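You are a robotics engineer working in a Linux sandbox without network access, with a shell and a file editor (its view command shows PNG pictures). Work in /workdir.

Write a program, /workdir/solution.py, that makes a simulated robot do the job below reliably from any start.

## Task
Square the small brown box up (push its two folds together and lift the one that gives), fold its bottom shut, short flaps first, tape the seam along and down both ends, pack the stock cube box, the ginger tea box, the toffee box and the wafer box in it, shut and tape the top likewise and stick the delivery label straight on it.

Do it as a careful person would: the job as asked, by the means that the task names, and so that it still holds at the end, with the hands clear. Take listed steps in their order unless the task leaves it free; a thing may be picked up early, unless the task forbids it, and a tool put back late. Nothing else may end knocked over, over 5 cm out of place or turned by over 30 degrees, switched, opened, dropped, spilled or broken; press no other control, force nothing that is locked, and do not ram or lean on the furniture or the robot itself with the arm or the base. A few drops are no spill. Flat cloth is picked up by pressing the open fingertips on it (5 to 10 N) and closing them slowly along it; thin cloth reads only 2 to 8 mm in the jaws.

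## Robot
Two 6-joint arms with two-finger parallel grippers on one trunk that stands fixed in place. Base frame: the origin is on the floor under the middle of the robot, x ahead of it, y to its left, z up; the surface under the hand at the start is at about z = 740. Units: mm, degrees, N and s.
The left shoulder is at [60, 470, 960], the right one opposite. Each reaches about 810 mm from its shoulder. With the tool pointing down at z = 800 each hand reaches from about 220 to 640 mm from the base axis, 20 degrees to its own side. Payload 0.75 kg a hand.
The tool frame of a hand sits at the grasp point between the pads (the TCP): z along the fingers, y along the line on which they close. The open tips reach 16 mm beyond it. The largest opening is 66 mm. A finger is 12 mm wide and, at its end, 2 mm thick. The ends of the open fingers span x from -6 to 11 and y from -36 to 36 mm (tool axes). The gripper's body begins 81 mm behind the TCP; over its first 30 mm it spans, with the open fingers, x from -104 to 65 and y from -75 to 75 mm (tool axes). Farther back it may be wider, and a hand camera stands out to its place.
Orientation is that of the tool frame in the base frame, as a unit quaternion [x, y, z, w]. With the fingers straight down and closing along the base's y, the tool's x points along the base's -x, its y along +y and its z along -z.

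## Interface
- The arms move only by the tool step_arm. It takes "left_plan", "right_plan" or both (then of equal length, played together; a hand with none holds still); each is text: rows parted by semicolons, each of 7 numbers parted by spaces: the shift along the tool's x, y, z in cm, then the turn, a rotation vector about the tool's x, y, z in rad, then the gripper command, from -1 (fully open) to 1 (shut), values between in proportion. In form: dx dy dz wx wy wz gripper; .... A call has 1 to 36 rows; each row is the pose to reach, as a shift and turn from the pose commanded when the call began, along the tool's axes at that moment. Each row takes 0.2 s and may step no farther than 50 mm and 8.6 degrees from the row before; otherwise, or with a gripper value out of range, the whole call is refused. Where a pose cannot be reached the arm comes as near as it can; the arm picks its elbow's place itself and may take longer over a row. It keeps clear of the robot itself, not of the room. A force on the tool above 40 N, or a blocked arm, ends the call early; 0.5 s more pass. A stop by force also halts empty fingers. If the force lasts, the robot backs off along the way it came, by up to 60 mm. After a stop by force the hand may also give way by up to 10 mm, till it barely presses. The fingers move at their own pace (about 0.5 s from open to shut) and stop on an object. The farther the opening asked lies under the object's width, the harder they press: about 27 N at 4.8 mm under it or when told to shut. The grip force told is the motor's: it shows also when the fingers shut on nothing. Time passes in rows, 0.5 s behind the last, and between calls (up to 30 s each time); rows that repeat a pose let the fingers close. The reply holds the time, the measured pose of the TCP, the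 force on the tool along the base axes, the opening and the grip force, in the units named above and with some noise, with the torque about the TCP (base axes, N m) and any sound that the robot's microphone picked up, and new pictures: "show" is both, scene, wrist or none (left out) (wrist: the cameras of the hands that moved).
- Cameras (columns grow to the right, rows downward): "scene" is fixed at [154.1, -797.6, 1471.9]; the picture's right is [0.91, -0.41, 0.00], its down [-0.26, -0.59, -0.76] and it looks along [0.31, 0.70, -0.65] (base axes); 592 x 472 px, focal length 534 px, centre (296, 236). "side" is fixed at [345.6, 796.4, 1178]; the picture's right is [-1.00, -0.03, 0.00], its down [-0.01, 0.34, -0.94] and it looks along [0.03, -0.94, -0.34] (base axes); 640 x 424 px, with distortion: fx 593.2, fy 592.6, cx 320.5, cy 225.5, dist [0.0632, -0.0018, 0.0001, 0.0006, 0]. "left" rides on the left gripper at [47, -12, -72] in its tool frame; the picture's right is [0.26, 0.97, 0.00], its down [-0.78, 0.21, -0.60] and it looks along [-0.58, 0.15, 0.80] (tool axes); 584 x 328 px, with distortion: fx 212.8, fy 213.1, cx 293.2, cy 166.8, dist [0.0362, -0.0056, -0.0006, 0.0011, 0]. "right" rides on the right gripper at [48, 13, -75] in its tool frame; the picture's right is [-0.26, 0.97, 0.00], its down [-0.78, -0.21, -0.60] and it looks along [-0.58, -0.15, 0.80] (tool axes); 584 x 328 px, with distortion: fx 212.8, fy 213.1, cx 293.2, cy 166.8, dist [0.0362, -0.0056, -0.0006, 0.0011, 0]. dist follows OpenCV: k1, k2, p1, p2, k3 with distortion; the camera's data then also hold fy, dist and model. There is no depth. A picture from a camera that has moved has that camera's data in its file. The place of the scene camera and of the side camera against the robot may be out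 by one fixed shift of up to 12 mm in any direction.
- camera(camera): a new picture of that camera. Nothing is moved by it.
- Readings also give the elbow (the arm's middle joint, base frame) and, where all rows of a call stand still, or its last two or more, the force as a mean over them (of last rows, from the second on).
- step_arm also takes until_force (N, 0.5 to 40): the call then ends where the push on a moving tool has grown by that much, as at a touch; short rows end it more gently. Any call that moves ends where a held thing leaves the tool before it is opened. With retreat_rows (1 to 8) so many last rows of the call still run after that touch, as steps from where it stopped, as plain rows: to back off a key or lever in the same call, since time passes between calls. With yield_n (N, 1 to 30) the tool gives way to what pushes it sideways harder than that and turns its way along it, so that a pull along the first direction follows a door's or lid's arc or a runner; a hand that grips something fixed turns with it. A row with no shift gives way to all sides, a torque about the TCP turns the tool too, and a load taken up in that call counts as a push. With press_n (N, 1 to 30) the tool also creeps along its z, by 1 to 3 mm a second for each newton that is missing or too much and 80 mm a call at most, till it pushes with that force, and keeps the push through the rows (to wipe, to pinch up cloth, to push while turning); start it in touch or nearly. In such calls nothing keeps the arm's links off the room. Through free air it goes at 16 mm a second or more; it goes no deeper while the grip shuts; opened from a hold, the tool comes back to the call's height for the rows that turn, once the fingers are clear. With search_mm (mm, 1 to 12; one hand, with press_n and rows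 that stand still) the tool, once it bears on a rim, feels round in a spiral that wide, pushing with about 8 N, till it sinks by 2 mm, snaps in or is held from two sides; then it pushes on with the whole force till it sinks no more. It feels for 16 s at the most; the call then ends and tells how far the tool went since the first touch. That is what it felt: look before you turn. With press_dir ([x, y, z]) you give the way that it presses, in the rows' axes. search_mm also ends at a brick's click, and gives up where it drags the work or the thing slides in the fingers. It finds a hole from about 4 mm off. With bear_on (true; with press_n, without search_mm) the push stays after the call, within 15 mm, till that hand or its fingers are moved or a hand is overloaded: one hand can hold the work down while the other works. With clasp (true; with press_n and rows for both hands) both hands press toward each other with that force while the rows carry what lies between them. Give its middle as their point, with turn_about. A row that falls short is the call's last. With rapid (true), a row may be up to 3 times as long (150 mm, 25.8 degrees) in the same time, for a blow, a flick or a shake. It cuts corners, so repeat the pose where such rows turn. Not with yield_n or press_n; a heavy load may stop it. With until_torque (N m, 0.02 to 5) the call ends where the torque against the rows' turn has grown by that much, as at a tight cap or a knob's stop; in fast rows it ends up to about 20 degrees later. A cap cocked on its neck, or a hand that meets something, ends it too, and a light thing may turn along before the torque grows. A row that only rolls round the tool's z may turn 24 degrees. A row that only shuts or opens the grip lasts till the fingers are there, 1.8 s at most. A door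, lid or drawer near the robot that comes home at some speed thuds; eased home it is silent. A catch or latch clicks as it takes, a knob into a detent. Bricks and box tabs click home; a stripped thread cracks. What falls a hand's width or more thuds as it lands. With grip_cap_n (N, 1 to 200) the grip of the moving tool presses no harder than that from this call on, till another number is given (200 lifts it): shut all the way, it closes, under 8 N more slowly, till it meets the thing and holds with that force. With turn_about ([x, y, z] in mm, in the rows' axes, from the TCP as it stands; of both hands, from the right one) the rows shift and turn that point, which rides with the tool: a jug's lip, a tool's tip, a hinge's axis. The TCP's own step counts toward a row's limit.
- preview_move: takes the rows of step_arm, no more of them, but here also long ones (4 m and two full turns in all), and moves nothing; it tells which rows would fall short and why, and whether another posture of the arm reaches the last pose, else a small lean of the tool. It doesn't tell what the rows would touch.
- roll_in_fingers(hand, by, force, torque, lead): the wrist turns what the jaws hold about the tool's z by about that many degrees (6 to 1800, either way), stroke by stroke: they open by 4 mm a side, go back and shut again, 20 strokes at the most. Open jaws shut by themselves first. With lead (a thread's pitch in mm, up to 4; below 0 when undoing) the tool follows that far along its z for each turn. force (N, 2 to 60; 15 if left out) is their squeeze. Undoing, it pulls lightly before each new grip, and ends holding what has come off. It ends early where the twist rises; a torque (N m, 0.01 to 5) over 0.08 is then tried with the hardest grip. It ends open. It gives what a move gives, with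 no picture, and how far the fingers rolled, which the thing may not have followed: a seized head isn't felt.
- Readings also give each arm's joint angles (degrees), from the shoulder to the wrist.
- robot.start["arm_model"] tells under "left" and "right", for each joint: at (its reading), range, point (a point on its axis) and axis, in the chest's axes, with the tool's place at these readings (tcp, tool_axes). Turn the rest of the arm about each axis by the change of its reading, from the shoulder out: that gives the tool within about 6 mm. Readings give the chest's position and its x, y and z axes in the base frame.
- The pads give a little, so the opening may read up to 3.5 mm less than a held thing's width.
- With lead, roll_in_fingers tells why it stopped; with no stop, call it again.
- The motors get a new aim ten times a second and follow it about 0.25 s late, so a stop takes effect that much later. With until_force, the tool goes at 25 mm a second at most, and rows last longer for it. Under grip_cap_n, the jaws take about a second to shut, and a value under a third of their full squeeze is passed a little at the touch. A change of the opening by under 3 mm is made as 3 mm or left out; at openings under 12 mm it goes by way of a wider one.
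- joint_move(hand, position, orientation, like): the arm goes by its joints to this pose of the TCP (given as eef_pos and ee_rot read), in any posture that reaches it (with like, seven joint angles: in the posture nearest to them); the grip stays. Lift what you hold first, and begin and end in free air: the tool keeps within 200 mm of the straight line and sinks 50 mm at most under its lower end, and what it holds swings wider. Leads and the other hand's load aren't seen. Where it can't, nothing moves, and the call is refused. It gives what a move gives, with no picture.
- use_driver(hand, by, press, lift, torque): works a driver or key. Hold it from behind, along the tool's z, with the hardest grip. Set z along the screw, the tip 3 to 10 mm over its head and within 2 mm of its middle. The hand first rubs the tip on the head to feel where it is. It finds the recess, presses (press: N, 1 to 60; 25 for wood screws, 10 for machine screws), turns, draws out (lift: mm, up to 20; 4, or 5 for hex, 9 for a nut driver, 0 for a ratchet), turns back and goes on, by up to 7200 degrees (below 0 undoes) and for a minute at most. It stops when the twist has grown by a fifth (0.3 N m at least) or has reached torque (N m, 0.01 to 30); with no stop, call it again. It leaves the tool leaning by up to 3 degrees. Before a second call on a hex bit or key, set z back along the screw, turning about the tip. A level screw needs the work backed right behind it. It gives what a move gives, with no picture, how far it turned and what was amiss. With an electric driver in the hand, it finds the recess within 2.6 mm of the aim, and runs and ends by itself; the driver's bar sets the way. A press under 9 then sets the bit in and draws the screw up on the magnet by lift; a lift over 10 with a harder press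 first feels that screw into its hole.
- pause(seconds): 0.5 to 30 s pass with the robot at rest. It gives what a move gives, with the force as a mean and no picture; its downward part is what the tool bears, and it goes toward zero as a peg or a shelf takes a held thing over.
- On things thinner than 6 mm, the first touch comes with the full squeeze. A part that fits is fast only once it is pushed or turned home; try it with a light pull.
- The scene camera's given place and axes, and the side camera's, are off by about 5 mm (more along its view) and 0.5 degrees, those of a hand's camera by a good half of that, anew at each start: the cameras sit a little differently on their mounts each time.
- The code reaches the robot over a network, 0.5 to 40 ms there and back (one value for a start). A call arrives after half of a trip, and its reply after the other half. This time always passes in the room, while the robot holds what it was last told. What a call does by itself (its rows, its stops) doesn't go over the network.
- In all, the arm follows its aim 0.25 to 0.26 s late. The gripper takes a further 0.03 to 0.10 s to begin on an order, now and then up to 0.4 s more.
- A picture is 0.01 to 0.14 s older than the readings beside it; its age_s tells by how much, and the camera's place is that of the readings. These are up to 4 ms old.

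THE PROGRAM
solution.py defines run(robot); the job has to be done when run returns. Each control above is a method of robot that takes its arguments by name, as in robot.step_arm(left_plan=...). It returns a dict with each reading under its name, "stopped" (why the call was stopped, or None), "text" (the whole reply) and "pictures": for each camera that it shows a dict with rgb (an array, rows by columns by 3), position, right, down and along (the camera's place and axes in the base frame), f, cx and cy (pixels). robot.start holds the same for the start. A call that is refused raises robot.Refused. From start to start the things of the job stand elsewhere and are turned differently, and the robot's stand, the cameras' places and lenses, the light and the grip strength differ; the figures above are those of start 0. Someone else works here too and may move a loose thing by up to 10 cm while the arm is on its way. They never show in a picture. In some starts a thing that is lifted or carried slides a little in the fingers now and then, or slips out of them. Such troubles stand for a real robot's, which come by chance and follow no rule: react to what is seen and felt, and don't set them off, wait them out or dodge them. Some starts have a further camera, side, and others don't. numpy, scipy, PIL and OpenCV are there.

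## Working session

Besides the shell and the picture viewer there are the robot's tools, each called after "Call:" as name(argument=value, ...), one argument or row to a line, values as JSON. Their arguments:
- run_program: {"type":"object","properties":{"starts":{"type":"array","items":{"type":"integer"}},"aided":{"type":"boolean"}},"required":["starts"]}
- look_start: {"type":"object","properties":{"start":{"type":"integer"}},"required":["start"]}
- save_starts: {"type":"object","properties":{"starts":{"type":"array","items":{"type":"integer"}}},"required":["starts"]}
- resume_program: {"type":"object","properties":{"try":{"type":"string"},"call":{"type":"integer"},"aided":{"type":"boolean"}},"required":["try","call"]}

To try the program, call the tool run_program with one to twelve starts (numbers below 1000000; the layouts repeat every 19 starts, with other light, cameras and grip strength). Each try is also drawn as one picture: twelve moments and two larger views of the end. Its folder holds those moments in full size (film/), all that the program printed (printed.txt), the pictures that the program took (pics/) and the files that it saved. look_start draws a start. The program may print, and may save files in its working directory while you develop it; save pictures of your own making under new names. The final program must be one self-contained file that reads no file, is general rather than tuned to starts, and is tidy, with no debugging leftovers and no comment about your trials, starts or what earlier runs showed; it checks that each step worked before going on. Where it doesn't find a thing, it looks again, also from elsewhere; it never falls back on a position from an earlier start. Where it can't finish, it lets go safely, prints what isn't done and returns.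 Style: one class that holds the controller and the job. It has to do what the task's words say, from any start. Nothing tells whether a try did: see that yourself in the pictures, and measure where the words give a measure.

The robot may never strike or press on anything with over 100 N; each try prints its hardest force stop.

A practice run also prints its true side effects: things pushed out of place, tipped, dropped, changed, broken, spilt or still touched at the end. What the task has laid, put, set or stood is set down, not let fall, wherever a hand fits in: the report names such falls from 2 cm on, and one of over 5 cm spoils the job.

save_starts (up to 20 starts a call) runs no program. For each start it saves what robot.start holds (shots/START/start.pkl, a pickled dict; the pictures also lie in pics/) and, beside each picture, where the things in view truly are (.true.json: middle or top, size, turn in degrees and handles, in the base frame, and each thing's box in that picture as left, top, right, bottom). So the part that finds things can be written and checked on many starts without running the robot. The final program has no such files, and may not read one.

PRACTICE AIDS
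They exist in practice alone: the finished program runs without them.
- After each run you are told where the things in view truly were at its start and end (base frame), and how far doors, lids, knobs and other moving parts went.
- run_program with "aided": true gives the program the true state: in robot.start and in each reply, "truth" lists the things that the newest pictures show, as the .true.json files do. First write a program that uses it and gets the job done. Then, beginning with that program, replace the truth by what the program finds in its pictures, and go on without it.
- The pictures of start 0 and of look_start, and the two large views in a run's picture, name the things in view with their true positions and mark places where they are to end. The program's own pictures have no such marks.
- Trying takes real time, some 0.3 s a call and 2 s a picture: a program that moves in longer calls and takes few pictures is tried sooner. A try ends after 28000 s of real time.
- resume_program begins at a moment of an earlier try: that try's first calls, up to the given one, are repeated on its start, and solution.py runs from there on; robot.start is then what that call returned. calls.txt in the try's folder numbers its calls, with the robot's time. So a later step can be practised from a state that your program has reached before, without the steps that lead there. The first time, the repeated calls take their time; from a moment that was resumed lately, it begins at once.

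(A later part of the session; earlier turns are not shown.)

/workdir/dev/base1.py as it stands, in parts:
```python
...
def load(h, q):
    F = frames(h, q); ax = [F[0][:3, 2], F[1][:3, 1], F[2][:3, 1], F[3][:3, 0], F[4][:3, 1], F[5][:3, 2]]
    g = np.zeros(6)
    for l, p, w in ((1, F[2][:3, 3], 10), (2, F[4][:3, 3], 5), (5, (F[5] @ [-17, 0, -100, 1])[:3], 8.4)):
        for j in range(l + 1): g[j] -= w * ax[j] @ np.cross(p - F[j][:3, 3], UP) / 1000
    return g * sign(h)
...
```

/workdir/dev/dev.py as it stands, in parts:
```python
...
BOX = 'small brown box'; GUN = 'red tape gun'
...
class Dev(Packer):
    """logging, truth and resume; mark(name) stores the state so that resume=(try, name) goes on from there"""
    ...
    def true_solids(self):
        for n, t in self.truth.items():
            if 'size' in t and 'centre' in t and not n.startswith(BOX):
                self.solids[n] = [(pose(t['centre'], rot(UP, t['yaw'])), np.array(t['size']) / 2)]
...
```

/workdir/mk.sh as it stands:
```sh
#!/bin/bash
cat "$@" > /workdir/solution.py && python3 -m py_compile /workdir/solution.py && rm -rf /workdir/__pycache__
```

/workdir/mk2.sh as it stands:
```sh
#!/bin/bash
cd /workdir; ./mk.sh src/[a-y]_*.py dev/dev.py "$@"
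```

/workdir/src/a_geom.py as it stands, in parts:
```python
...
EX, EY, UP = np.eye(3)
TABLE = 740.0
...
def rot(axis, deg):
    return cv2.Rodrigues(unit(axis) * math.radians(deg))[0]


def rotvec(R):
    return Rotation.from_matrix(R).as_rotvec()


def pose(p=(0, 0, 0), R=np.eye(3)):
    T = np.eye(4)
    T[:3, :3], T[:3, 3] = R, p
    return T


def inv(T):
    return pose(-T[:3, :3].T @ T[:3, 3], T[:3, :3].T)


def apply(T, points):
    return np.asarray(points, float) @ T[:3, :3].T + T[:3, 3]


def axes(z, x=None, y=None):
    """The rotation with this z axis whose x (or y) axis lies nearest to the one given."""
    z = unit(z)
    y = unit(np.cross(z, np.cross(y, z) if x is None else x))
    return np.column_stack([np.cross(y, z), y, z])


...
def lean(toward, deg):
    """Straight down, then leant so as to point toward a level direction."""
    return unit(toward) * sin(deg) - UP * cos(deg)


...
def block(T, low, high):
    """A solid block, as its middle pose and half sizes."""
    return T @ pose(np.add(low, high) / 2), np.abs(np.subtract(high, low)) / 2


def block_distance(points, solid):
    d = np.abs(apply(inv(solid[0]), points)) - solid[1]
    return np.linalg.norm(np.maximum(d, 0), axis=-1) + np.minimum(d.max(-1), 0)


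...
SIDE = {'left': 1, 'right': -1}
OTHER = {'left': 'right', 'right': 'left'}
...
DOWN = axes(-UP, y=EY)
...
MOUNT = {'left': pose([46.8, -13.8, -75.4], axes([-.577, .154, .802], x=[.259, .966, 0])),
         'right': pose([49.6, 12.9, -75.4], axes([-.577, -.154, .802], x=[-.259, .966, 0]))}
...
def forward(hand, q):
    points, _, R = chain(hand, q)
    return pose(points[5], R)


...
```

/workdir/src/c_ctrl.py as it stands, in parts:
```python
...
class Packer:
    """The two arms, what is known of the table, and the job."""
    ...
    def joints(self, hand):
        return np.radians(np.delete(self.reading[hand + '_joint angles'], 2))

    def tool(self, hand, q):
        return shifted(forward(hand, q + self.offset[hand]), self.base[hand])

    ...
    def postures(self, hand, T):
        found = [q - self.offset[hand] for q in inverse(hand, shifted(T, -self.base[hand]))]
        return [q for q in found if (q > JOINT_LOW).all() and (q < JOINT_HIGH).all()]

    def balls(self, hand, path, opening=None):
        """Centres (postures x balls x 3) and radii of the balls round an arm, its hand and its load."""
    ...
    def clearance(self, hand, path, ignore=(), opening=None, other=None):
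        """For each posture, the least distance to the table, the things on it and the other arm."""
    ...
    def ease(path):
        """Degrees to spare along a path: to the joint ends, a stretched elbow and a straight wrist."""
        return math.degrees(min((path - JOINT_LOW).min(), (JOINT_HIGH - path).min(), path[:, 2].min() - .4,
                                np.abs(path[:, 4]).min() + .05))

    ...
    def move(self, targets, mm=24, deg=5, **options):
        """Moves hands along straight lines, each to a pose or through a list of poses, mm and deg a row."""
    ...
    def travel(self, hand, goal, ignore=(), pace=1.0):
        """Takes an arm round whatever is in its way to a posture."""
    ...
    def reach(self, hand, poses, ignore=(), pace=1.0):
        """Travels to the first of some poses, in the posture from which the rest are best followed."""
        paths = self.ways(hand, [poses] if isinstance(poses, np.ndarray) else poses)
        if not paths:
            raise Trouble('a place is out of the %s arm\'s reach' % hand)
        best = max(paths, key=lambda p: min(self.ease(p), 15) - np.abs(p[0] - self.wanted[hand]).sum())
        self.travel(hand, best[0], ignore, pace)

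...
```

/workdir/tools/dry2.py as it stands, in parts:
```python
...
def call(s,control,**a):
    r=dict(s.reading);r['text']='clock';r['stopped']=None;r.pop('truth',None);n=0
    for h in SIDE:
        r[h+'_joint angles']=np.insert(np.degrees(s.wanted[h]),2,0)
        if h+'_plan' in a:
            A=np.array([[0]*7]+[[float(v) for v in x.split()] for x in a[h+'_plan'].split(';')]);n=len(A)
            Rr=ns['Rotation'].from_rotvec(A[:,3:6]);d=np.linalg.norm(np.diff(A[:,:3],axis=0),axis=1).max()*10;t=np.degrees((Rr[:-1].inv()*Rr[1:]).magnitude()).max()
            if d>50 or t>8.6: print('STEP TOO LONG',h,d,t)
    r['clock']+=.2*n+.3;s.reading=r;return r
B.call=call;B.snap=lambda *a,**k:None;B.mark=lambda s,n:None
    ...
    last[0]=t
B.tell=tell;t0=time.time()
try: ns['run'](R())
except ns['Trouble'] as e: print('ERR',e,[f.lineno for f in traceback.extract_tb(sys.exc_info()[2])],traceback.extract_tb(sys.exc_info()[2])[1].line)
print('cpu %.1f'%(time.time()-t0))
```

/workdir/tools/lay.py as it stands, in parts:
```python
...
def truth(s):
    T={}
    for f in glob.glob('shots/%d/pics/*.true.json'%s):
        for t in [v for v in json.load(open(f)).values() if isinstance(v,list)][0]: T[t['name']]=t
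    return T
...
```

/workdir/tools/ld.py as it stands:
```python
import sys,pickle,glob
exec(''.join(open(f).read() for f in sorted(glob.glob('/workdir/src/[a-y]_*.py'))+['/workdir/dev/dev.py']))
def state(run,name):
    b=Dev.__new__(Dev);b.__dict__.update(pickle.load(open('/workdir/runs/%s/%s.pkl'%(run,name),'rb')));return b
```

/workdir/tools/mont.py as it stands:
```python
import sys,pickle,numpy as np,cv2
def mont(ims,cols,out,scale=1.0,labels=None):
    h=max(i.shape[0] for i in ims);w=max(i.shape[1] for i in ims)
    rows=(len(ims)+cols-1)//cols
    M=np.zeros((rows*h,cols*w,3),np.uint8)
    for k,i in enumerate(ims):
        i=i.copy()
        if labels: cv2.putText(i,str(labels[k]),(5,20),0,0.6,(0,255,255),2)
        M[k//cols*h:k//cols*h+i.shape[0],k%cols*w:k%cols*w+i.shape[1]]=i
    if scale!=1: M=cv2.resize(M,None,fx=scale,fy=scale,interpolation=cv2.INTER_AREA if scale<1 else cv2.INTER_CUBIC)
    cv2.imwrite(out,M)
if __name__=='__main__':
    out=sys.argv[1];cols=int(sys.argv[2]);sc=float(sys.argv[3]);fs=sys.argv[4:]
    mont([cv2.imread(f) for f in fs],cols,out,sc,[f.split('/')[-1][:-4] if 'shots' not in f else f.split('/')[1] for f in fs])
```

View /workdir/view/a.png

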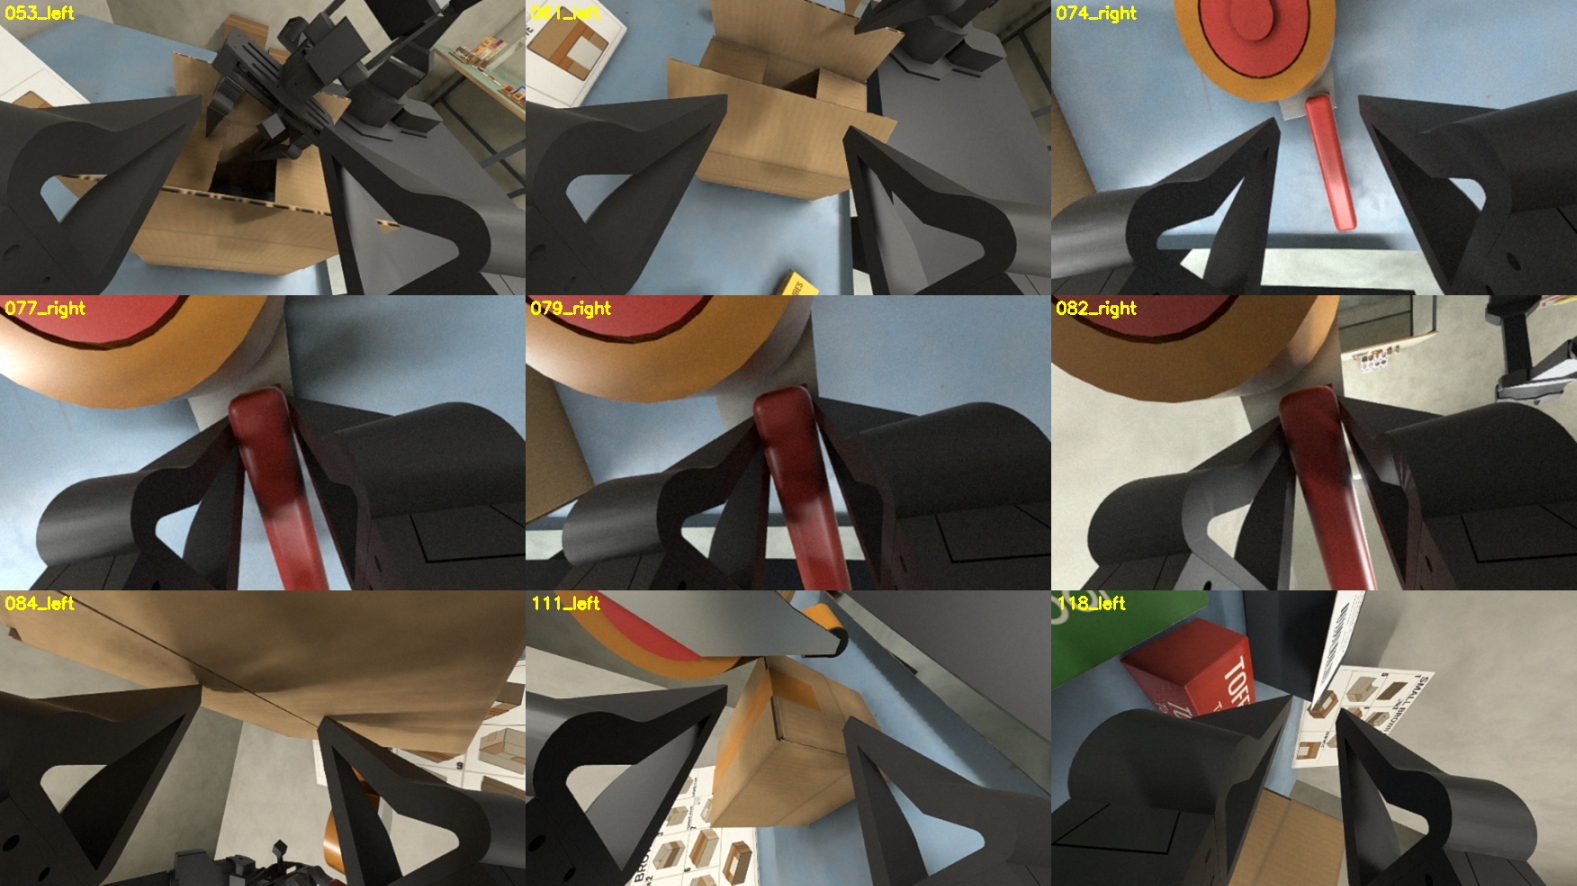

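```bash
cd /workdir && cat > /tmp/t.py <<'EOF'
exec(open('/workdir/tools/ld.py').read())
for s in range(0,20,3):
    st=pickle.load(open('shots/%d/start.pkl'%s,'rb'));o=''
    for h in SIDE:
        p=st['pictures'][h];C=pose(p['position'],np.column_stack([p['right'],p['down'],p['along']]))
        X=inv(forward(h,np.radians(np.delete(st[h+'_joint angles'],2))))@C
        o+='%s %s f%.1f %s|'%(X[:3,3],np.degrees(rotvec(MOUNT[h][:3,:3].T@X[:3,:3])).round(2),p['f'],p['rgb'].shape)
    print(s,o)
print({k:v for k,v in p.items() if k!='rgb'})
class R: start=st
b=Packer(R)
for h,y in (('left',130),('right',-330)):
    for a in (-5,15,35):
        print(h,a,[(np.degrees(q).astype(int),round(b.ease(q[None]))) for q in b.postures(h,pose([310+2*a,y,1110],rot(EY,-a)@rot(UP,15*SIDE[h])@DOWN))], (rot(UP,15*SIDE[h])@DOWN@MOUNT[h][:3,:3])[:,0])
EOF
python3 /tmp/t.py
```

```text
0 [ 45.4 -13.5 -72.8] [ 0.1 -0.1  0.1] f212.8 (328, 584, 3)|[ 49.3  12.7 -75.3] [-0.1  0.  -0.2] f212.8 (328, 584, 3)|
3 [ 46.6 -13.9 -75.6] [-0.  -0.1  0.1] f212.8 (328, 584, 3)|[ 50.   12.6 -75.8] [-0.1  0.1 -0.1] f212.8 (328, 584, 3)|
6 [ 47.  -14.  -75.5] [-0.1 -0.   0.1] f212.8 (328, 584, 3)|[ 49.8  12.8 -75.2] [-0.   0.1 -0.1] f212.8 (328, 584, 3)|
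9 [ 46.9 -13.9 -75.2] [-0. -0.  0.] f212.8 (328, 584, 3)|[ 49.4  12.7 -75.3] [-0.   0.  -0.2] f212.8 (328, 584, 3)|
12 [ 46.8 -13.7 -75.8] [-0.1 -0.1  0.1] f212.8 (328, 584, 3)|[ 49.4  12.8 -75.8] [-0.1  0.1  0. ] f212.8 (328, 584, 3)|
15 [ 47.1 -14.2 -75.3] [ 0.  -0.1  0.2] f212.8 (328, 584, 3)|[ 49.7  12.9 -76. ] [-0.1  0.1 -0. ] f212.8 (328, 584, 3)|
18 [ 47.1 -14.  -75.6] [ 0.  -0.1  0.1] f212.8 (328, 584, 3)|[ 49.4  12.3 -75.6] [-0.1  0.1 -0.1] f212.8 (328, 584, 3)|
{'position': array([ 329.1, -165.9, 1065.3]), 'right': array([ 0.3,  1. , -0. ]), 'down': array([ 0.8, -0.2,  0.6]), 'along': array([ 0.6, -0.2, -0.8]), 'f': 212.8, 'cx': 293.2, 'cy': 166.8, 'fy': 213.1, 'dist': array([ 0., -0., -0.,  0.,  0.]), 'model': 'radial', 'age_s': 0.039}
left -5 [(array([ 52,  15,  60,   4, 107,  69]), 15)] [-0.5  0.9 -0. ]
left 15 [(array([ 56,  10,  67, -12,  92,  69]), 29), (array([  56,   10,   67,  167,  -92, -110]), 4)] [-0.5  0.9 -0. ]
left 35 [(array([ 58,   7,  77, -30,  76,  76]), 45), (array([  58,    7,   77,  149,  -76, -103]), 22)] [-0.5  0.9 -0. ]
right -5 [(array([ 28, -11,  93,   2, 102,  43]), 19)] [0.5 0.9 0. ]
right 15 [(array([ 31, -16,  99,  -7,  84,  46]), 37)] [0.5 0.9 0. ]
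right 35 [(array([ 34, -20, 108, -21,  63,  53]), 58), (array([  34,  -20,  108,  158,  -63, -126]), 13)] [0.5 0.9 0. ]
```

```bash
cd /workdir && cat > src/d_look.py <<'EOF'

    # -------------------------------------------------------------- looking

    def viewpoints(self, hand, target, near, far, slant=(0, 50), ignore=(), count=250):
        """Postures from which the hand's camera has a free sight of a point, just past the fingertips."""
        found, chance = [], self.random.uniform
        theirs, sizes = self.balls(OTHER[hand], self.wanted[OTHER[hand]])
        solids = [s for name in self.solids if name not in ignore for s in self.solids[name]]
        for _ in range(count):
            along = lean(rot(UP, chance(0, 360)) @ EX, chance(*slant))
            eye = target - chance(near, far) * along
            camera = pose(eye, rot(along, chance(0, 360)) @ axes(along, x=EX) @ rot(EX, -18))
            for q in self.postures(hand, camera @ inv(self.mount[hand])):
                sight = np.linspace(eye, target - 50 * along, 12)
                if self.ease(q[None]) > 10 and all(block_distance(sight, s).min() > 15 for s in solids) \
                        and (np.linalg.norm(sight[:, None] - theirs, axis=2) - sizes).min() > 40:
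                    found.append(q)
        found = np.reshape(found, (-1, 6))
        return found[self.clearance(hand, found) > 35] if len(found) else found
EOF
cat > exp/c1.py <<'EOF'
def run(robot):
    b = Dev(robot); views = []
    def keep(h, tag, r):
        views.append(dict(p=r['pictures'][h], hand=h, tag=tag, q={k: b.joints(k) for k in SIDE}, width={k: b.reading[k + '_width'] for k in SIDE}, truth=r.get('truth'), clock=b.reading['clock']))
    def shoot(h, tag): keep(h, tag, b.call('camera', camera=h))
    keep('scene', 'start', robot.start)
    b.solids['unseen'] = [block(pose(), [175, -800, 700], [900, 600, 830]), block(pose(), [640, -800, 700], [900, 600, 1150])]
    S = lambda h, a: pose([310 + 2 * a, 230 * SIDE[h] - 100, 1110], rot(EY, -a) @ rot(UP, -15 * SIDE[h]) @ DOWN)
    for h in sorted(SIDE, key=lambda h: -b.clearance(h, b.postures(h, S(h, -5))[0])[0]): b.reach(h, [S(h, -5), S(h, 35)])
    for a in (-5, 15, 35):
        b.move({h: S(h, a) for h in SIDE})
        for h in SIDE: shoot(h, 'survey')
    t = b.truth[BOX]; F = pose([*t['centre'][:2], TABLE], rot(UP, t['yaw'])) @ pose([-110, 0, 0])
    park = lambda h: b.reach(h, pose([300, 480 * SIDE[h], 1090], rot(EY, -25) @ DOWN))
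    for h in SIDE:
        park(OTHER[h])
        Q = b.viewpoints(h, apply(F, [185 - 60 * SIDE[h], 0, 0]), 200, 430, (0, 55), ('unseen',), 900); chosen = [b.wanted[h]]
        for _ in range(7): chosen.append(Q[np.linalg.norm((Q[:, None] - chosen) * [2, 2, 2, 1, 1.5, .7], axis=2).min(1).argmax()])
        chosen = chosen[1:]; print(h, len(Q), b.reading['clock'])
        while chosen:
            q = chosen.pop(int(np.argmin([np.abs(q - b.wanted[h]).sum() for q in chosen]))); b.travel(h, q); shoot(h, 'cal')
    del b.solids['unseen']; b.true_solids(); b.solids['unseen'] = [block(pose(), [640, -800, 700], [900, -50, 1150])]
    print(b.reading['clock'])
    for h, names in (('right', [GUN, 'stock cube box']), ('left', ['ginger tea box', 'toffee box', 'wafer box', 'delivery label'])):
        for n in names:
            if n not in b.truth: print('unseen', n); continue
            Q = b.viewpoints(h, np.array(b.truth[n]['centre']), 170, 260, (0, 30), (n,), 400)
            if len(Q): b.travel(h, Q[np.abs(Q - b.wanted[h]).sum(1).argmin()]); shoot(h, n)
        park(h)
    shoot('scene', 'end')
    pickle.dump(views, open('views.pkl', 'wb')); print(b.reading['clock'])
EOF
cat > tools/dry3.py <<'EOF'
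import sys
src=open('/workdir/tools/dry2.py').read()
src=src.replace("r['clock']+=","r['pictures']={k:0 for k in ('left','right','scene')};r['clock']+=").replace("B.tell=tell;","""B.tell=tell
import glob,json
R.start['truth']=[t for f in glob.glob('/workdir/shots/%s/pics/*.true.json'%sys.argv[1]) for t in json.load(open(f))['things']]
""")
exec(src)
EOF
./mk2.sh exp/c1.py; for s in 0 2 6 10 13 15; do python3 tools/dry3.py $s | tr '\n' ';'; echo; done; rm -f views.pkl
```

```text
left 43 10.399999999999999;right 414 77.3;137.5;unseen red tape gun;159.40000000000003;cpu 1.2;
left 100 10.8;right 652 66.1;122.09999999999998;unseen red tape gun;147.60000000000002;cpu 1.2;
left 119 10.399999999999999;right 646 66.8;132.3;unseen red tape gun;159.10000000000005;cpu 1.3;
left 135 10.399999999999999;right 610 68.99999999999999;125.39999999999998;unseen red tape gun;153.40000000000003;cpu 1.1;

Traceback (most recent call last):
  File "/workdir/tools/dry3.py", line 7, in <module>
    exec(src)
    ~~~~^^^^^
  File "<string>", line 25, in <module>
  File "/workdir/solution.py", line 586, in run
    t = b.truth[BOX]; F = pose([*t['centre'][:2], TABLE], rot(UP, t['yaw'])) @ pose([-110, 0, 0])
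        ~~~~~~~^^^^^
KeyError: 'small brown box'
Traceback (most recent call last):
  File "/workdir/tools/dry3.py", line 7, in <module>
    exec(src)
    ~~~~^^^^^
  File "<string>", line 25, in <module>
  File "/workdir/solution.py", line 586, in run
    t = b.truth[BOX]; F = pose([*t['centre'][:2], TABLE], rot(UP, t['yaw'])) @ pose([-110, 0, 0])
        ~~~~~~~^^^^^
KeyError: 'small brown box'
```

```bash
cd /workdir && cat >> dev/dev.py <<'EOF'
def true_flat(T):
    loc = {'': (110, 0), ' left wall': (75, 0), ' back wall': (260, 0), ' right wall': (295, 0), ' left top flap': (75, 85), ' left bottom flap': (75, -85), ' right top flap': (295, 85), ' right bottom flap': (295, -85), ' front top flap': (110, 88.7), ' front bottom flap': (110, -88.7), ' back top flap': (260, 88.7), ' back bottom flap': (260, -88.7)}
    A = np.array([v for k, v in loc.items() if BOX + k in T]); B = np.array([T[BOX + k]['centre'][:2] for k in loc if BOX + k in T])
    a = A - A.mean(0); b = B - B.mean(0); R = rot(UP, math.degrees(math.atan2((a[:, 0] * b[:, 1] - a[:, 1] * b[:, 0]).sum(), (a * b).sum())))
    return pose(np.r_[B.mean(0) - R[:2, :2] @ A.mean(0), 740], R)
EOF
sed -i "s/    t = b.truth\[BOX\]; F = pose.*/    F = true_flat(b.truth)/" exp/c1.py; ./mk2.sh exp/c1.py; for s in 13 15 14; do python3 tools/dry3.py $s | tr '\n' ';'; echo; done; rm -f views.pkl
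```

```text
left 50 13.000000000000004;right 652 71.2;127.8;unseen red tape gun;159.60000000000005;cpu 1.1;
left 126 10.2;right 648 59.099999999999994;118.09999999999998;148.4;cpu 1.5;
left 207 11.600000000000001;right 559 77.69999999999999;120.89999999999999;unseen red tape gun;146.90000000000003;cpu 1.3;
```

Call:
run_program(
  starts=[14,0,2,6,10,15],
  aided=true,
)

```text
start 14: the program ran to its end; ended at 150 s after 63 calls; force stops 0; side effects: none; picture: runs/044_start14/film.png
truly, at the start (base frame, mm): small brown box middle [390.0, -75.0, 742.0], turned -90.0 degrees; stock cube box middle [315.0, 94.0, 755.0], turned -118.0 degrees; small brown box inside top [345.0, -75.0, 818.0], turned -90.0 degrees; ginger tea box middle [398.0, 232.0, 760.0], turned 8.0 degrees; toffee box middle [455.0, 147.0, 756.0], turned -86.0 degrees; wafer box middle [436.0, 321.0, 759.0], turned 7.0 degrees; delivery label middle [545.0, 180.0, 815.0], turned -90.0 degrees; label feeder middle [571.0, 180.0, 777.0], turned -90.0 degrees; small brown box left bottom flap middle [305.0, -40.0, 748.0], turned to 0.0 degrees (shut 90.0, open 0.0); small brown box front bottom flap middle [301.0, -75.0, 742.0], turned to 0.0 degrees (shut 90.0, open 0.0); small brown box left wall middle [390.0, -40.0, 748.0], turned to 2.0 degrees (shut 90.0, open 0.0); small brown box back bottom flap middle [301.0, -225.0, 751.0], turned to 0.0 degrees (shut 90.0, open 0.0); small brown box back wall middle [390.0, -225.0, 751.0], turned to 178.0 degrees (shut 90.0, open 0.0); small brown box right bottom flap middle [305.0, -260.0, 744.0], turned to -0.0 degrees (shut 90.0, open 0.0); small brown box left top flap middle [475.0, -40.0, 748.0], turned to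 0.0 degrees (shut 90.0, open 0.0); small brown box front top flap middle [479.0, -75.0, 742.0], turned to 0.0 degrees (shut 90.0, open 0.0)
truly, at the end (base frame, mm): stock cube box middle [315.0, 94.0, 755.0], turned -118.0 degrees; small brown box inside top [345.0, -75.0, 818.0], turned -90.0 degrees; ginger tea box middle [398.0, 232.0, 760.0], turned 8.0 degrees; toffee box middle [455.0, 147.0, 756.0], turned -86.0 degrees; wafer box middle [436.0, 321.0, 759.0], turned 7.0 degrees; delivery label middle [545.0, 180.0, 815.0], turned -90.0 degrees; red tape gun middle [414.0, -486.0, 769.0], turned 10.0 degrees; small brown box right bottom flap middle [305.0, -260.0, 744.0], turned to -0.0 degrees (shut 90.0, open 0.0); small brown box right wall middle [390.0, -260.0, 744.0], turned to 2.0 degrees (shut 90.0, open 0.0); small brown box back bottom flap middle [301.0, -225.0, 751.0], turned to 0.0 degrees (shut 90.0, open 0.0); small brown box back wall middle [390.0, -225.0, 751.0], turned to 178.0 degrees (shut 90.0, open 0.0); small brown box right top flap middle [475.0, -260.0, 744.0], turned to -0.0 degrees (shut 90.0, open 0.0)
truly, parts that move: small brown box left bottom flap turns from 90 (shut) to 0 (open) degrees: 0 at the start, 0 to 0 on the way, 0 at the end; small brown box front bottom flap turns from 90 (shut) to 0 (open) degrees: 0 at the start, 0 to 0 on the way, 0 at the end; small brown box left wall turns from 90 (shut) to 0 (open) degrees: 2 at the start, 2 to 2 on the way, 2 at the end; small brown box back bottom flap turns from 90 (shut) to 0 (open) degrees: 0 at the start, 0 to 0 on the way, 0 at the end; small brown box back wall turns from 90 (shut) to 0 (open) degrees: 178 at the start, 178 to 178 on the way, 178 at the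 end; small brown box right bottom flap turns from 90 (shut) to 0 (open) degrees: -0 at the start, -0 to -0 on the way, -0 at the end; small brown box left top flap turns from 90 (shut) to 0 (open) degrees: 0 at the start, 0 to 0 on the way, 0 at the end; small brown box front top flap turns from 90 (shut) to 0 (open) degrees: 0 at the start, 0 to 0 on the way, 0 at the end
left 207 10.4
right 558 75.9
118.0
149.9

start 0: the program ran to its end; ended at 172 s after 66 calls; force stops 0; side effects: none; picture: runs/044_start0/film.png
truly, at the start (base frame, mm): small brown box middle [446.0, -216.0, 742.0], turned -52.0 degrees; stock cube box middle [340.0, 80.0, 755.0], turned -7.0 degrees; small brown box inside top [411.0, -243.0, 818.0], turned -52.0 degrees; ginger tea box middle [362.0, 188.0, 760.0], turned -79.0 degrees; toffee box middle [470.0, 8.0, 756.0], turned 137.0 degrees; wafer box middle [443.0, 196.0, 759.0], turned -95.0 degrees; delivery label middle [559.0, 233.0, 815.0], turned -60.0 degrees; small brown box left bottom flap middle [357.0, -240.0, 748.0], turned to 0.0 degrees (shut 90.0, open 0.0); small brown box front bottom flap middle [376.0, -270.0, 742.0], turned to 0.0 degrees (shut 90.0, open 0.0); small brown box left wall middle [425.0, -188.0, 748.0], turned to 2.0 degrees (shut 90.0, open 0.0); small brown box left top flap middle [492.0, -136.0, 748.0], turned to 0.0 degrees (shut 90.0, open 0.0); label feeder middle [582.0, 246.0, 777.0], turned -60.0 degrees; small brown box back bottom flap middle [468.0, -389.0, 751.0], turned to 0.0 degrees (shut 90.0, open 0.0); small brown box front top flap middle [516.0, -161.0, 742.0], turned to 0.0 degrees (shut 90.0, open 0.0); small brown box back wall middle [538.0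, -334.0, 751.0], turned to 178.0 degrees (shut 90.0, open 0.0); small brown box right bottom flap middle [492.0, -414.0, 744.0], turned to -0.0 degrees (shut 90.0, open 0.0)
truly, at the end (base frame, mm): small brown box middle [446.0, -216.0, 742.0], turned -52.0 degrees; stock cube box middle [340.0, 80.0, 755.0], turned -7.0 degrees; small brown box inside top [411.0, -243.0, 818.0], turned -52.0 degrees; ginger tea box middle [362.0, 188.0, 760.0], turned -79.0 degrees; toffee box middle [470.0, 8.0, 756.0], turned 137.0 degrees; wafer box middle [443.0, 196.0, 759.0], turned -95.0 degrees; delivery label middle [559.0, 233.0, 815.0], turned -60.0 degrees; small brown box back bottom flap middle [468.0, -389.0, 751.0], turned to 0.0 degrees (shut 90.0, open 0.0); red tape gun middle [491.0, -566.0, 769.0], turned 17.0 degrees; small brown box right bottom flap middle [492.0, -414.0, 744.0], turned to -0.0 degrees (shut 90.0, open 0.0); small brown box front bottom flap middle [376.0, -270.0, 742.0], turned to 0.0 degrees (shut 90.0, open 0.0); small brown box left bottom flap middle [357.0, -240.0, 748.0], turned to 0.0 degrees (shut 90.0, open 0.0); small brown box back wall middle [538.0, -334.0, 751.0], turned to 178.0 degrees (shut 90.0, open 0.0)
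truly, parts that move: small brown box left bottom flap turns from 90 (shut) to 0 (open) degrees: 0 at the start, 0 to 0 on the way, 0 at the end; small brown box front bottom flap turns from 90 (shut) to 0 (open) degrees: 0 at the start, 0 to 0 on the way, 0 at the end; small brown box left wall turns from 90 (shut) to 0 (open) degrees: 2 at the start, 2 to 2 on the way, 2 at the end; small brown box left top flap turns from 90 (shut) to 0 (open) degrees: 0 at the start, 0 to 0 on the way, 0 at the end; small brown box back bottom flap turns from 90 (shut) to 0 (open) degrees: 0 at the start, 0 to 0 on the way, 0 at the end; small brown box front top flap turns from 90 (shut) to 0 (open) degrees: 0 at the start, 0 to 0 on the way, 0 at the end; small brown box back wall turns from 90 (shut) to 0 (open) degrees: 178 at the start, 178 to 178 on the way, 178 at the end; small brown box right bottom flap turns from 90 (shut) to 0 (open) degrees: -0 at the start, -0 to -0 on the way, -0 at the end
left 43 9.3
right 416 75.3
134.7
171.9

start 2: the program crashed; ended at 70 s after 32 calls; force stops 0; side effects: none; picture: runs/044_start2/film.png
truly, at the start (base frame, mm): small brown box middle [386.0, -202.0, 742.0], turned -112.0 degrees; stock cube box middle [398.0, -23.0, 755.0], turned -160.0 degrees; small brown box inside top [344.0, -186.0, 818.0], turned -112.0 degrees; ginger tea box middle [384.0, 144.0, 760.0], turned -175.0 degrees; toffee box middle [347.0, 271.0, 756.0], turned 96.0 degrees; wafer box middle [610.0, -57.0, 759.0], turned -71.0 degrees; delivery label middle [572.0, 94.0, 815.0], turned -84.0 degrees; small brown box left wall middle [399.0, -170.0, 748.0], turned to 2.0 degrees (shut 90.0, open 0.0); small brown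 box left bottom flap middle [320.0, -138.0, 748.0], turned to 0.0 degrees (shut 90.0, open 0.0); small brown box front bottom flap middle [303.0, -169.0, 742.0], turned to 0.0 degrees (shut 90.0, open 0.0); small brown box left top flap middle [478.0, -201.0, 748.0], turned to 0.0 degrees (shut 90.0, open 0.0); small brown box front top flap middle [468.0, -235.0, 742.0], turned to 0.0 degrees (shut 90.0, open 0.0); small brown box back wall middle [330.0, -341.0, 751.0], turned to 178.0 degrees (shut 90.0, open 0.0); small brown box back bottom flap middle [247.0, -308.0, 751.0], turned to 0.0 degrees (shut 90.0, open 0.0); small brown box back top flap middle [412.0, -374.0, 751.0], turned to 0.0 degrees (shut 90.0, open 0.0); small brown box right wall middle [317.0, -374.0, 744.0], turned to 2.0 degrees (shut 90.0, open 0.0)
truly, at the end (base frame, mm): small brown box middle [386.0, -202.0, 742.0], turned -112.0 degrees; stock cube box middle [398.0, -23.0, 755.0], turned -160.0 degrees; small brown box inside top [344.0, -186.0, 818.0], turned -112.0 degrees; ginger tea box middle [384.0, 144.0, 760.0], turned -175.0 degrees; toffee box middle [347.0, 271.0, 756.0], turned 96.0 degrees; wafer box middle [610.0, -57.0, 759.0], turned -71.0 degrees; delivery label middle [572.0, 94.0, 815.0], turned -84.0 degrees; small brown box right bottom flap middle [238.0, -342.0, 744.0], turned to -0.0 degrees (shut 90.0, open 0.0); small brown box back bottom flap middle [247.0, -308.0, 751.0], turned to 0.0 degrees (shut 90.0, open 0.0); small brown box right wall middle [317.0, -374.0, 744.0], turned to 2.0 degrees (shut 90.0, open 0.0); small brown box back wall middle [330.0, -341.0, 751.0], turned to 178.0 degrees (shut 90.0, open 0.0); small brown box right top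 flap middle [396.0, -406.0, 744.0], turned to -0.0 degrees (shut 90.0, open 0.0); small brown box back top flap middle [412.0, -374.0, 751.0], turned to 0.0 degrees (shut 90.0, open 0.0); small brown box front bottom flap middle [303.0, -169.0, 742.0], turned to 0.0 degrees (shut 90.0, open 0.0); small brown box left bottom flap middle [320.0, -138.0, 748.0], turned to 0.0 degrees (shut 90.0, open 0.0); red tape gun middle [401.0, -591.0, 769.0], turned 5.0 degrees
truly, parts that move: small brown box left wall turns from 90 (shut) to 0 (open) degrees: 2 at the start, 2 to 2 on the way, 2 at the end; small brown box left bottom flap turns from 90 (shut) to 0 (open) degrees: 0 at the start, 0 to 0 on the way, 0 at the end; small brown box front bottom flap turns from 90 (shut) to 0 (open) degrees: 0 at the start, 0 to 0 on the way, 0 at the end; small brown box left top flap turns from 90 (shut) to 0 (open) degrees: 0 at the start, 0 to 0 on the way, 0 at the end; small brown box front top flap turns from 90 (shut) to 0 (open) degrees: 0 at the start, 0 to 0 on the way, 0 at the end; small brown box back wall turns from 90 (shut) to 0 (open) degrees: 178 at the start, 178 to 178 on the way, 178 at the end; small brown box back bottom flap turns from 90 (shut) to 0 (open) degrees: 0 at the start, 0 to 0 on the way, 0 at the end; small brown box back top flap turns from 90 (shut) to 0 (open) degrees: 0 at the start, 0 to 0 on the way, 0 at the end
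left 100 9.6
right 651 63.7
  > 30 right hand out of reach, approached as far as the arm can: row 17 (row 17: the arm would meet the robot's body; short by 8.0 mm and 8.0 degrees)
  > 31 right hand out of reach, approached as far as the arm can: row 2 (row 2: the arm would meet the robot's body; short by 6.0 mm and 5.0 degrees)
  > 32 right hand out of reach, approached as far as the arm can: row 2 (row 2: the arm would meet the robot's body; short by 5.0 mm and 6.0 degrees)
Traceback (most recent call last):
  File "solution.py", line 599, in run
    q = chosen.pop(int(np.argmin([np.abs(q - b.wanted[h]).sum() for q in chosen]))); b.travel(h, q); shoot(h, 'cal')
                                                                                     ~~~~~~~~^^^^^^
  File "solution.py", line 416, in travel
    raise Trouble('the %s arm is held up' % hand)
<run_path>.Trouble: the right arm is held up

start 6: the program crashed; ended at 71 s after 33 calls; force stops 0; side effects: none; picture: runs/044_start6/film.png
truly, at the start (base frame, mm): small brown box middle [356.0, -196.0, 742.0], turned -115.0 degrees; stock cube box middle [252.0, 14.0, 755.0], turned 0.0 degrees; small brown box inside top [316.0, -177.0, 818.0], turned -115.0 degrees; ginger tea box middle [346.0, 242.0, 760.0], turned 15.0 degrees; toffee box middle [355.0, -10.0, 756.0], turned -8.0 degrees; wafer box middle [325.0, 135.0, 759.0], turned 126.0 degrees; delivery label middle [493.0, 44.0, 815.0], turned -73.0 degrees; label feeder middle [518.0, 51.0, 777.0], turned -73.0 degrees; small brown box left bottom flap middle [294.0, -128.0, 748.0], turned to 0.0 degrees (shut 90.0, open 0.0); small brown box left wall middle [371.0, -164.0, 748.0], turned to 2.0 degrees (shut 90.0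, open 0.0); small brown box front bottom flap middle [276.0, -159.0, 742.0], turned to 0.0 degrees (shut 90.0, open 0.0); small brown box left top flap middle [448.0, -200.0, 748.0], turned to 0.0 degrees (shut 90.0, open 0.0); small brown box back bottom flap middle [213.0, -295.0, 751.0], turned to 0.0 degrees (shut 90.0, open 0.0); small brown box back wall middle [293.0, -332.0, 751.0], turned to 178.0 degrees (shut 90.0, open 0.0); small brown box front top flap middle [437.0, -234.0, 742.0], turned to 0.0 degrees (shut 90.0, open 0.0); small brown box back top flap middle [374.0, -370.0, 751.0], turned to 0.0 degrees (shut 90.0, open 0.0)
truly, at the end (base frame, mm): small brown box middle [356.0, -196.0, 742.0], turned -115.0 degrees; stock cube box middle [252.0, 14.0, 755.0], turned 0.0 degrees; small brown box inside top [316.0, -177.0, 818.0], turned -115.0 degrees; ginger tea box middle [346.0, 242.0, 760.0], turned 15.0 degrees; toffee box middle [355.0, -10.0, 756.0], turned -8.0 degrees; wafer box middle [325.0, 135.0, 759.0], turned 126.0 degrees; delivery label middle [493.0, 44.0, 815.0], turned -73.0 degrees; small brown box back bottom flap middle [213.0, -295.0, 751.0], turned to 0.0 degrees (shut 90.0, open 0.0); small brown box right wall middle [278.0, -364.0, 744.0], turned to 2.0 degrees (shut 90.0, open 0.0); small brown box back wall middle [293.0, -332.0, 751.0], turned to 178.0 degrees (shut 90.0, open 0.0); small brown box right top flap middle [356.0, -400.0, 744.0], turned to -0.0 degrees (shut 90.0, open 0.0); small brown box back top flap middle [374.0, -370.0, 751.0], turned to 0.0 degrees (shut 90.0, open 0.0); small brown box front bottom flap middle [276.0, -159.0, 742.0], turned to 0.0 degrees (shut 90.0, open 0.0); small brown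 box left bottom flap middle [294.0, -128.0, 748.0], turned to 0.0 degrees (shut 90.0, open 0.0); red tape gun middle [394.0, -576.0, 769.0], turned 27.0 degrees; small brown box left wall middle [371.0, -164.0, 748.0], turned to 2.0 degrees (shut 90.0, open 0.0)
truly, parts that move: small brown box left bottom flap turns from 90 (shut) to 0 (open) degrees: 0 at the start, 0 to 0 on the way, 0 at the end; small brown box left wall turns from 90 (shut) to 0 (open) degrees: 2 at the start, 2 to 2 on the way, 2 at the end; small brown box front bottom flap turns from 90 (shut) to 0 (open) degrees: 0 at the start, 0 to 0 on the way, 0 at the end; small brown box left top flap turns from 90 (shut) to 0 (open) degrees: 0 at the start, 0 to 0 on the way, 0 at the end; small brown box back bottom flap turns from 90 (shut) to 0 (open) degrees: 0 at the start, 0 to 0 on the way, 0 at the end; small brown box back wall turns from 90 (shut) to 0 (open) degrees: 178 at the start, 178 to 178 on the way, 178 at the end; small brown box front top flap turns from 90 (shut) to 0 (open) degrees: 0 at the start, 0 to 0 on the way, 0 at the end; small brown box back top flap turns from 90 (shut) to 0 (open) degrees: 0 at the start, 0 to 0 on the way, 0 at the end
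left 119 8.8
right 646 64.2
  > 31 right hand out of reach, approached as far as the arm can: row 20 (row 20: the arm would meet the robot's body; short by 4.0 mm and 4.0 degrees)
  > 32 right hand out of reach, approached as far as the arm can: row 2 (row 2: the arm would meet the robot's body; short by 6.0 mm and 7.0 degrees)
  > 33 right hand out of reach, approached as far as the arm can: row 2 (row 2: the arm would meet the robot's body; short by 5.0 mm and 7.0 degrees)
Traceback (most recent call last):
  File "solution.py", line 599, in run
    q = chosen.pop(int(np.argmin([np.abs(q - b.wanted[h]).sum() for q in chosen]))); b.travel(h, q); shoot(h, 'cal')
                                                                                     ~~~~~~~~^^^^^^
  File "solution.py", line 416, in travel
    raise Trouble('the %s arm is held up' % hand)
<run_path>.Trouble: the right arm is held up

start 10: the program ran to its end; ended at 156 s after 65 calls; force stops 0; side effects: none; picture: runs/044_start10/film.png
truly, at the start (base frame, mm): small brown box middle [375.0, -153.0, 742.0], turned -73.0 degrees; stock cube box middle [352.0, 87.0, 755.0], turned -107.0 degrees; small brown box inside top [332.0, -166.0, 818.0], turned -73.0 degrees; ginger tea box middle [336.0, 238.0, 760.0], turned -14.0 degrees; toffee box middle [447.0, 103.0, 756.0], turned 51.0 degrees; wafer box middle [561.0, -25.0, 759.0], turned -152.0 degrees; delivery label middle [570.0, 118.0, 815.0], turned -63.0 degrees; small brown box back bottom flap middle [333.0, -322.0, 751.0], turned to 0.0 degrees (shut 90.0, open 0.0); small brown box back wall middle [418.0, -297.0, 751.0], turned to 178.0 degrees (shut 90.0, open 0.0); small brown box front bottom flap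 middle [290.0, -179.0, 742.0], turned to 0.0 degrees (shut 90.0, open 0.0); small brown box left bottom flap middle [283.0, -144.0, 748.0], turned to 0.0 degrees (shut 90.0, open 0.0); small brown box left wall middle [365.0, -120.0, 748.0], turned to 2.0 degrees (shut 90.0, open 0.0); small brown box right bottom flap middle [346.0, -355.0, 744.0], turned to -0.0 degrees (shut 90.0, open 0.0); small brown box right wall middle [428.0, -331.0, 744.0], turned to 2.0 degrees (shut 90.0, open 0.0); small brown box back top flap middle [503.0, -272.0, 751.0], turned to 0.0 degrees (shut 90.0, open 0.0); small brown box front top flap middle [460.0, -128.0, 742.0], turned to 0.0 degrees (shut 90.0, open 0.0)
truly, at the end (base frame, mm): small brown box middle [375.0, -153.0, 742.0], turned -73.0 degrees; stock cube box middle [352.0, 87.0, 755.0], turned -107.0 degrees; small brown box inside top [332.0, -166.0, 818.0], turned -73.0 degrees; ginger tea box middle [336.0, 238.0, 760.0], turned -14.0 degrees; toffee box middle [447.0, 103.0, 756.0], turned 51.0 degrees; wafer box middle [561.0, -25.0, 759.0], turned -152.0 degrees; delivery label middle [570.0, 118.0, 815.0], turned -63.0 degrees; red tape gun middle [423.0, -497.0, 769.0], turned 3.0 degrees; small brown box right bottom flap middle [346.0, -355.0, 744.0], turned to -0.0 degrees (shut 90.0, open 0.0); small brown box back bottom flap middle [333.0, -322.0, 751.0], turned to 0.0 degrees (shut 90.0, open 0.0); small brown box right wall middle [428.0, -331.0, 744.0], turned to 2.0 degrees (shut 90.0, open 0.0); small brown box back wall middle [418.0, -297.0, 751.0], turned to 178.0 degrees (shut 90.0, open 0.0); small brown box right top flap middle [509.0, -306.0, 744.0], turned to -0.0 degrees (shut 90.0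, open 0.0); small brown box back top flap middle [503.0, -272.0, 751.0], turned to 0.0 degrees (shut 90.0, open 0.0)
truly, parts that move: small brown box back bottom flap turns from 90 (shut) to 0 (open) degrees: 0 at the start, 0 to 0 on the way, 0 at the end; small brown box back wall turns from 90 (shut) to 0 (open) degrees: 178 at the start, 178 to 178 on the way, 178 at the end; small brown box front bottom flap turns from 90 (shut) to 0 (open) degrees: 0 at the start, 0 to 0 on the way, 0 at the end; small brown box left bottom flap turns from 90 (shut) to 0 (open) degrees: 0 at the start, 0 to 0 on the way, 0 at the end; small brown box left wall turns from 90 (shut) to 0 (open) degrees: 2 at the start, 2 to 2 on the way, 2 at the end; small brown box right bottom flap turns from 90 (shut) to 0 (open) degrees: -0 at the start, -0 to -0 on the way, -0 at the end; small brown box right wall turns from 90 (shut) to 0 (open) degrees: 2 at the start, 2 to 2 on the way, 2 at the end; small brown box back top flap turns from 90 (shut) to 0 (open) degrees: 0 at the start, 0 to 0 on the way, 0 at the end
left 135 9.1
right 611 66.4
120.5
155.7

start 15: the program crashed; ended at 63 s after 32 calls; force stops 0; side effects: none; picture: runs/044_start15/film.png
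truly, at the start (base frame, mm): stock cube box middle [253.0, 12.0, 755.0], turned 117.0 degrees; small brown box inside top [227.0, -202.0, 818.0], turned -76.0 degrees; ginger tea box middle [280.0, 212.0, 760.0], turned -116.0 degrees; toffee box middle [389.0, -7.0, 756.0], turned -14.0 degrees; wafer box middle [370.0, 105.0, 759.0], turned -82.0 degrees; delivery label middle [529.0, -11.0, 815.0], turned -86.0 degrees; small brown box back top flap middle [392.0, -315.0, 751.0], turned to 0.0 degrees (shut 90.0, open 0.0); small brown box right top flap middle [397.0, -350.0, 744.0], turned to -0.0 degrees (shut 90.0, open 0.0); small brown box back wall middle [306.0, -337.0, 751.0], turned to 178.0 degrees (shut 90.0, open 0.0); small brown box right wall middle [314.0, -371.0, 744.0], turned to 2.0 degrees (shut 90.0, open 0.0); label feeder middle [555.0, -9.0, 777.0], turned -86.0 degrees; red tape gun middle [414.0, -553.0, 769.0], turned 21.0 degrees; small brown box left top flap middle [344.0, -137.0, 748.0], turned to 0.0 degrees (shut 90.0, open 0.0); small brown box back bottom flap middle [220.0, -358.0, 751.0], turned to 0.0 degrees (shut 90.0, open 0.0); small brown box right bottom flap middle [232.0, -391.0, 744.0], turned to -0.0 degrees (shut 90.0, open 0.0); small brown box front top flap middle [356.0, -170.0, 742.0], turned to 0.0 degrees (shut 90.0, open 0.0)
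truly, at the end (base frame, mm): stock cube box middle [253.0, 12.0, 755.0], turned 117.0 degrees; small brown box inside top [227.0, -202.0, 818.0], turned -76.0 degrees; ginger tea box middle [280.0, 212.0, 760.0], turned -116.0 degrees; toffee box middle [389.0, -7.0, 756.0], turned -14.0 degrees; wafer box middle [370.0, 105.0, 759.0], turned -82.0 degrees; delivery label middle [529.0, -11.0, 815.0], turned -86.0 degrees; small brown box back bottom flap middle [220.0, -358.0, 751.0], turned to 0.0 degrees (shut 90.0, open 0.0); small brown box right bottom flap middle [232.0, -391.0, 744.0], turned to -0.0 degrees (shut 90.0, open 0.0); small brown box front bottom flap middle [184.0, -212.0, 742.0], turned to 0.0 degrees (shut 90.0, open 0.0); small brown box left bottom flap middle [179.0, -177.0, 748.0], turned to 0.0 degrees (shut 90.0, open 0.0); small brown box back wall middle [306.0, -337.0, 751.0], turned to 178.0 degrees (shut 90.0, open 0.0); small brown box right wall middle [314.0, -371.0, 744.0], turned to 2.0 degrees (shut 90.0, open 0.0); small brown box left wall middle [262.0, -157.0, 748.0], turned to 2.0 degrees (shut 90.0, open 0.0); small brown box back top flap middle [392.0, -315.0, 751.0], turned to 0.0 degrees (shut 90.0, open 0.0); small brown box right top flap middle [397.0, -350.0, 744.0], turned to -0.0 degrees (shut 90.0, open 0.0); small brown box front top flap middle [356.0, -170.0, 742.0], turned to 0.0 degrees (shut 90.0, open 0.0)
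truly, parts that move: small brown box back top flap turns from 90 (shut) to 0 (open) degrees: 0 at the start, 0 to 0 on the way, 0 at the end; small brown box right top flap turns from 90 (shut) to 0 (open) degrees: -0 at the start, -0 to -0 on the way, -0 at the end; small brown box back wall turns from 90 (shut) to 0 (open) degrees: 178 at the start, 178 to 178 on the way, 178 at the end; small brown box right wall turns from 90 (shut) to 0 (open) degrees: 2 at the start, 2 to 2 on the way, 2 at the end; small brown box left top flap turns from 90 (shut) to 0 (open) degrees: 0 at the start, 0 to 0 on the way, 0 at the end; small brown box back bottom flap turns from 90 (shut) to 0 (open) degrees: 0 at the start, 0 to 0 on the way, 0 at the end; small brown box right bottom flap turns from 90 (shut) to 0 (open) degrees: -0 at the start, -0 to -0 on the way, -0 at the end; small brown box front top flap turns from 90 (shut) to 0 (open) degrees: 0 at the start, 0 to 0 on the way, 0 at the end
left 126 8.9
right 648 56.5
  > 30 right hand out of reach, approached as far as the arm can: row 19 (row 19: the arm would meet the robot's body; short by 5.0 mm and 5.0 degrees)
  > 31 right hand out of reach, approached as far as the arm can: row 2 (row 2: the arm would meet the robot's body; short by 7.0 mm and 7.0 degrees)
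  > 32 right hand out of reach, approached as far as the arm can: row 2 (row 2: the arm would meet the robot's body; short by 7.0 mm and 7.0 degrees)
Traceback (most recent call last):
  File "solution.py", line 599, in run
    q = chosen.pop(int(np.argmin([np.abs(q - b.wanted[h]).sum() for q in chosen]))); b.travel(h, q); shoot(h, 'cal')
                                                                                     ~~~~~~~~^^^^^^
  File "solution.py", line 416, in travel
    raise Trouble('the %s arm is held up' % hand)
<run_path>.Trouble: the right arm is held up
```

```bash
cd /workdir; ls -l --time-style=full-iso runs/044_*/printed.txt | cut -c30-; tail -3 runs/044_start2/calls.txt | cut -c1-300; ls runs/044_start2 runs/044_start2/pics | tr '\n' ' '; cat > /tmp/t.py <<'EOF'
import sys
src=open('/workdir/tools/dry3.py').read().replace("exec(src)","""src=src.replace("B.tell=tell\\n","ot=B.travel\\ndef tr(s,h,q,*a,**k):\\n    if h=='right' and 50<s.reading['clock']<85: print(int(s.reading['clock']),np.degrees(q).astype(int),s.tool(h,q)[:3,3].astype(int),end=';')\\n    ot(s,h,q,*a,**k)\\nB.travel=tr\\n");exec(src)""")
exec(src)
EOF
for s in 2 6 15; do python3 /tmp/t.py $s | tr '\n' ' '; echo; done; rm -f views.pkl
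python3 - <<'EOF'
import pickle,sys
sys.path.insert(0,'tools')
from mont import mont
ims=[]
for s in (14,0,10):
    V=pickle.load(open('runs/044_start%d/views.pkl'%s,'rb'));S=[v for v in V if v['tag']=='survey']
    ims+=[v['p']['rgb'][:,:,::-1] for v in S[::2]+S[1::2]]
mont(ims[:12],3,'view/a.png',.9)
EOF
```

```text
 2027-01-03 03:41:20.628307944 +0000 runs/044_start0/printed.txt
 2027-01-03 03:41:10.540934767 +0000 runs/044_start10/printed.txt
 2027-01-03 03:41:21.864307989 +0000 runs/044_start14/printed.txt
 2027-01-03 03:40:13.448305489 +0000 runs/044_start15/printed.txt
 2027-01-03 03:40:31.156306136 +0000 runs/044_start2/printed.txt
 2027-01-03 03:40:16.848811817 +0000 runs/044_start6/printed.txt
30 67.9 s step_arm
31 68.8 s step_arm
32 69.8 s step_arm
runs/044_start2: calls.txt film film.png moves.txt pics printed.txt solution.py  runs/044_start2/pics: 000_left.json 000_left.png 000_right.json 000_right.png 000_scene.json 000_scene.png 000_side.json 000_side.png 004_left.json 004_left.png 005_right.json 005_right.png 008_left.json 008_left.png 009_right.json 009_right.png 011_left.json 011_left.png 012_right.json 012_right.png 016_left.json 016_left.png 019_left.json 019_left.png 021_left.json 021_left.png 025_left.json 025_left.png 028_left.json 028_left.png 031_left.json 031_left.png 035_left.json 035_left.png left 100 10.8 right 651 66.1 66 [148 -43 160 -25 105  29] [ 121 -409  952];71 [ 90  36  83 -43 109 -95] [ 183 -110  930];75 [ 26  46  56   1 108 152] [ 457 -262  890];122.09999999999998 unseen red tape gun 147.60000000000002 cpu 1.2 
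left 119 10.399999999999999 right 646 66.8 66 [157 -37 155 -23 108   6] [  95 -401  971];73 [  83    6  102  -34   93 -120] [ 205 -174 1003];76 [  13    9  101 -161  -87 -118] [ 365 -328  958];83 [ -37  -63  152 -154  -90  110] [ 159 -436  973];121.5 unseen red tape gun 141.80000000000007 cpu 1.3 
left 126 10.2 right 648 59.099999999999994 59 [153 -33 155 -21 102  35] [  88 -403  952];64 [  75   34   80  -33  104 -121] [ 261 -131  919];69 [ 28  39  67   3 103 154] [ 424 -257  890];79 [ -61  -17  146 -151  -89  107] [ 187 -505  936];118.09999999999998 148.4 cpu 1.5 
```

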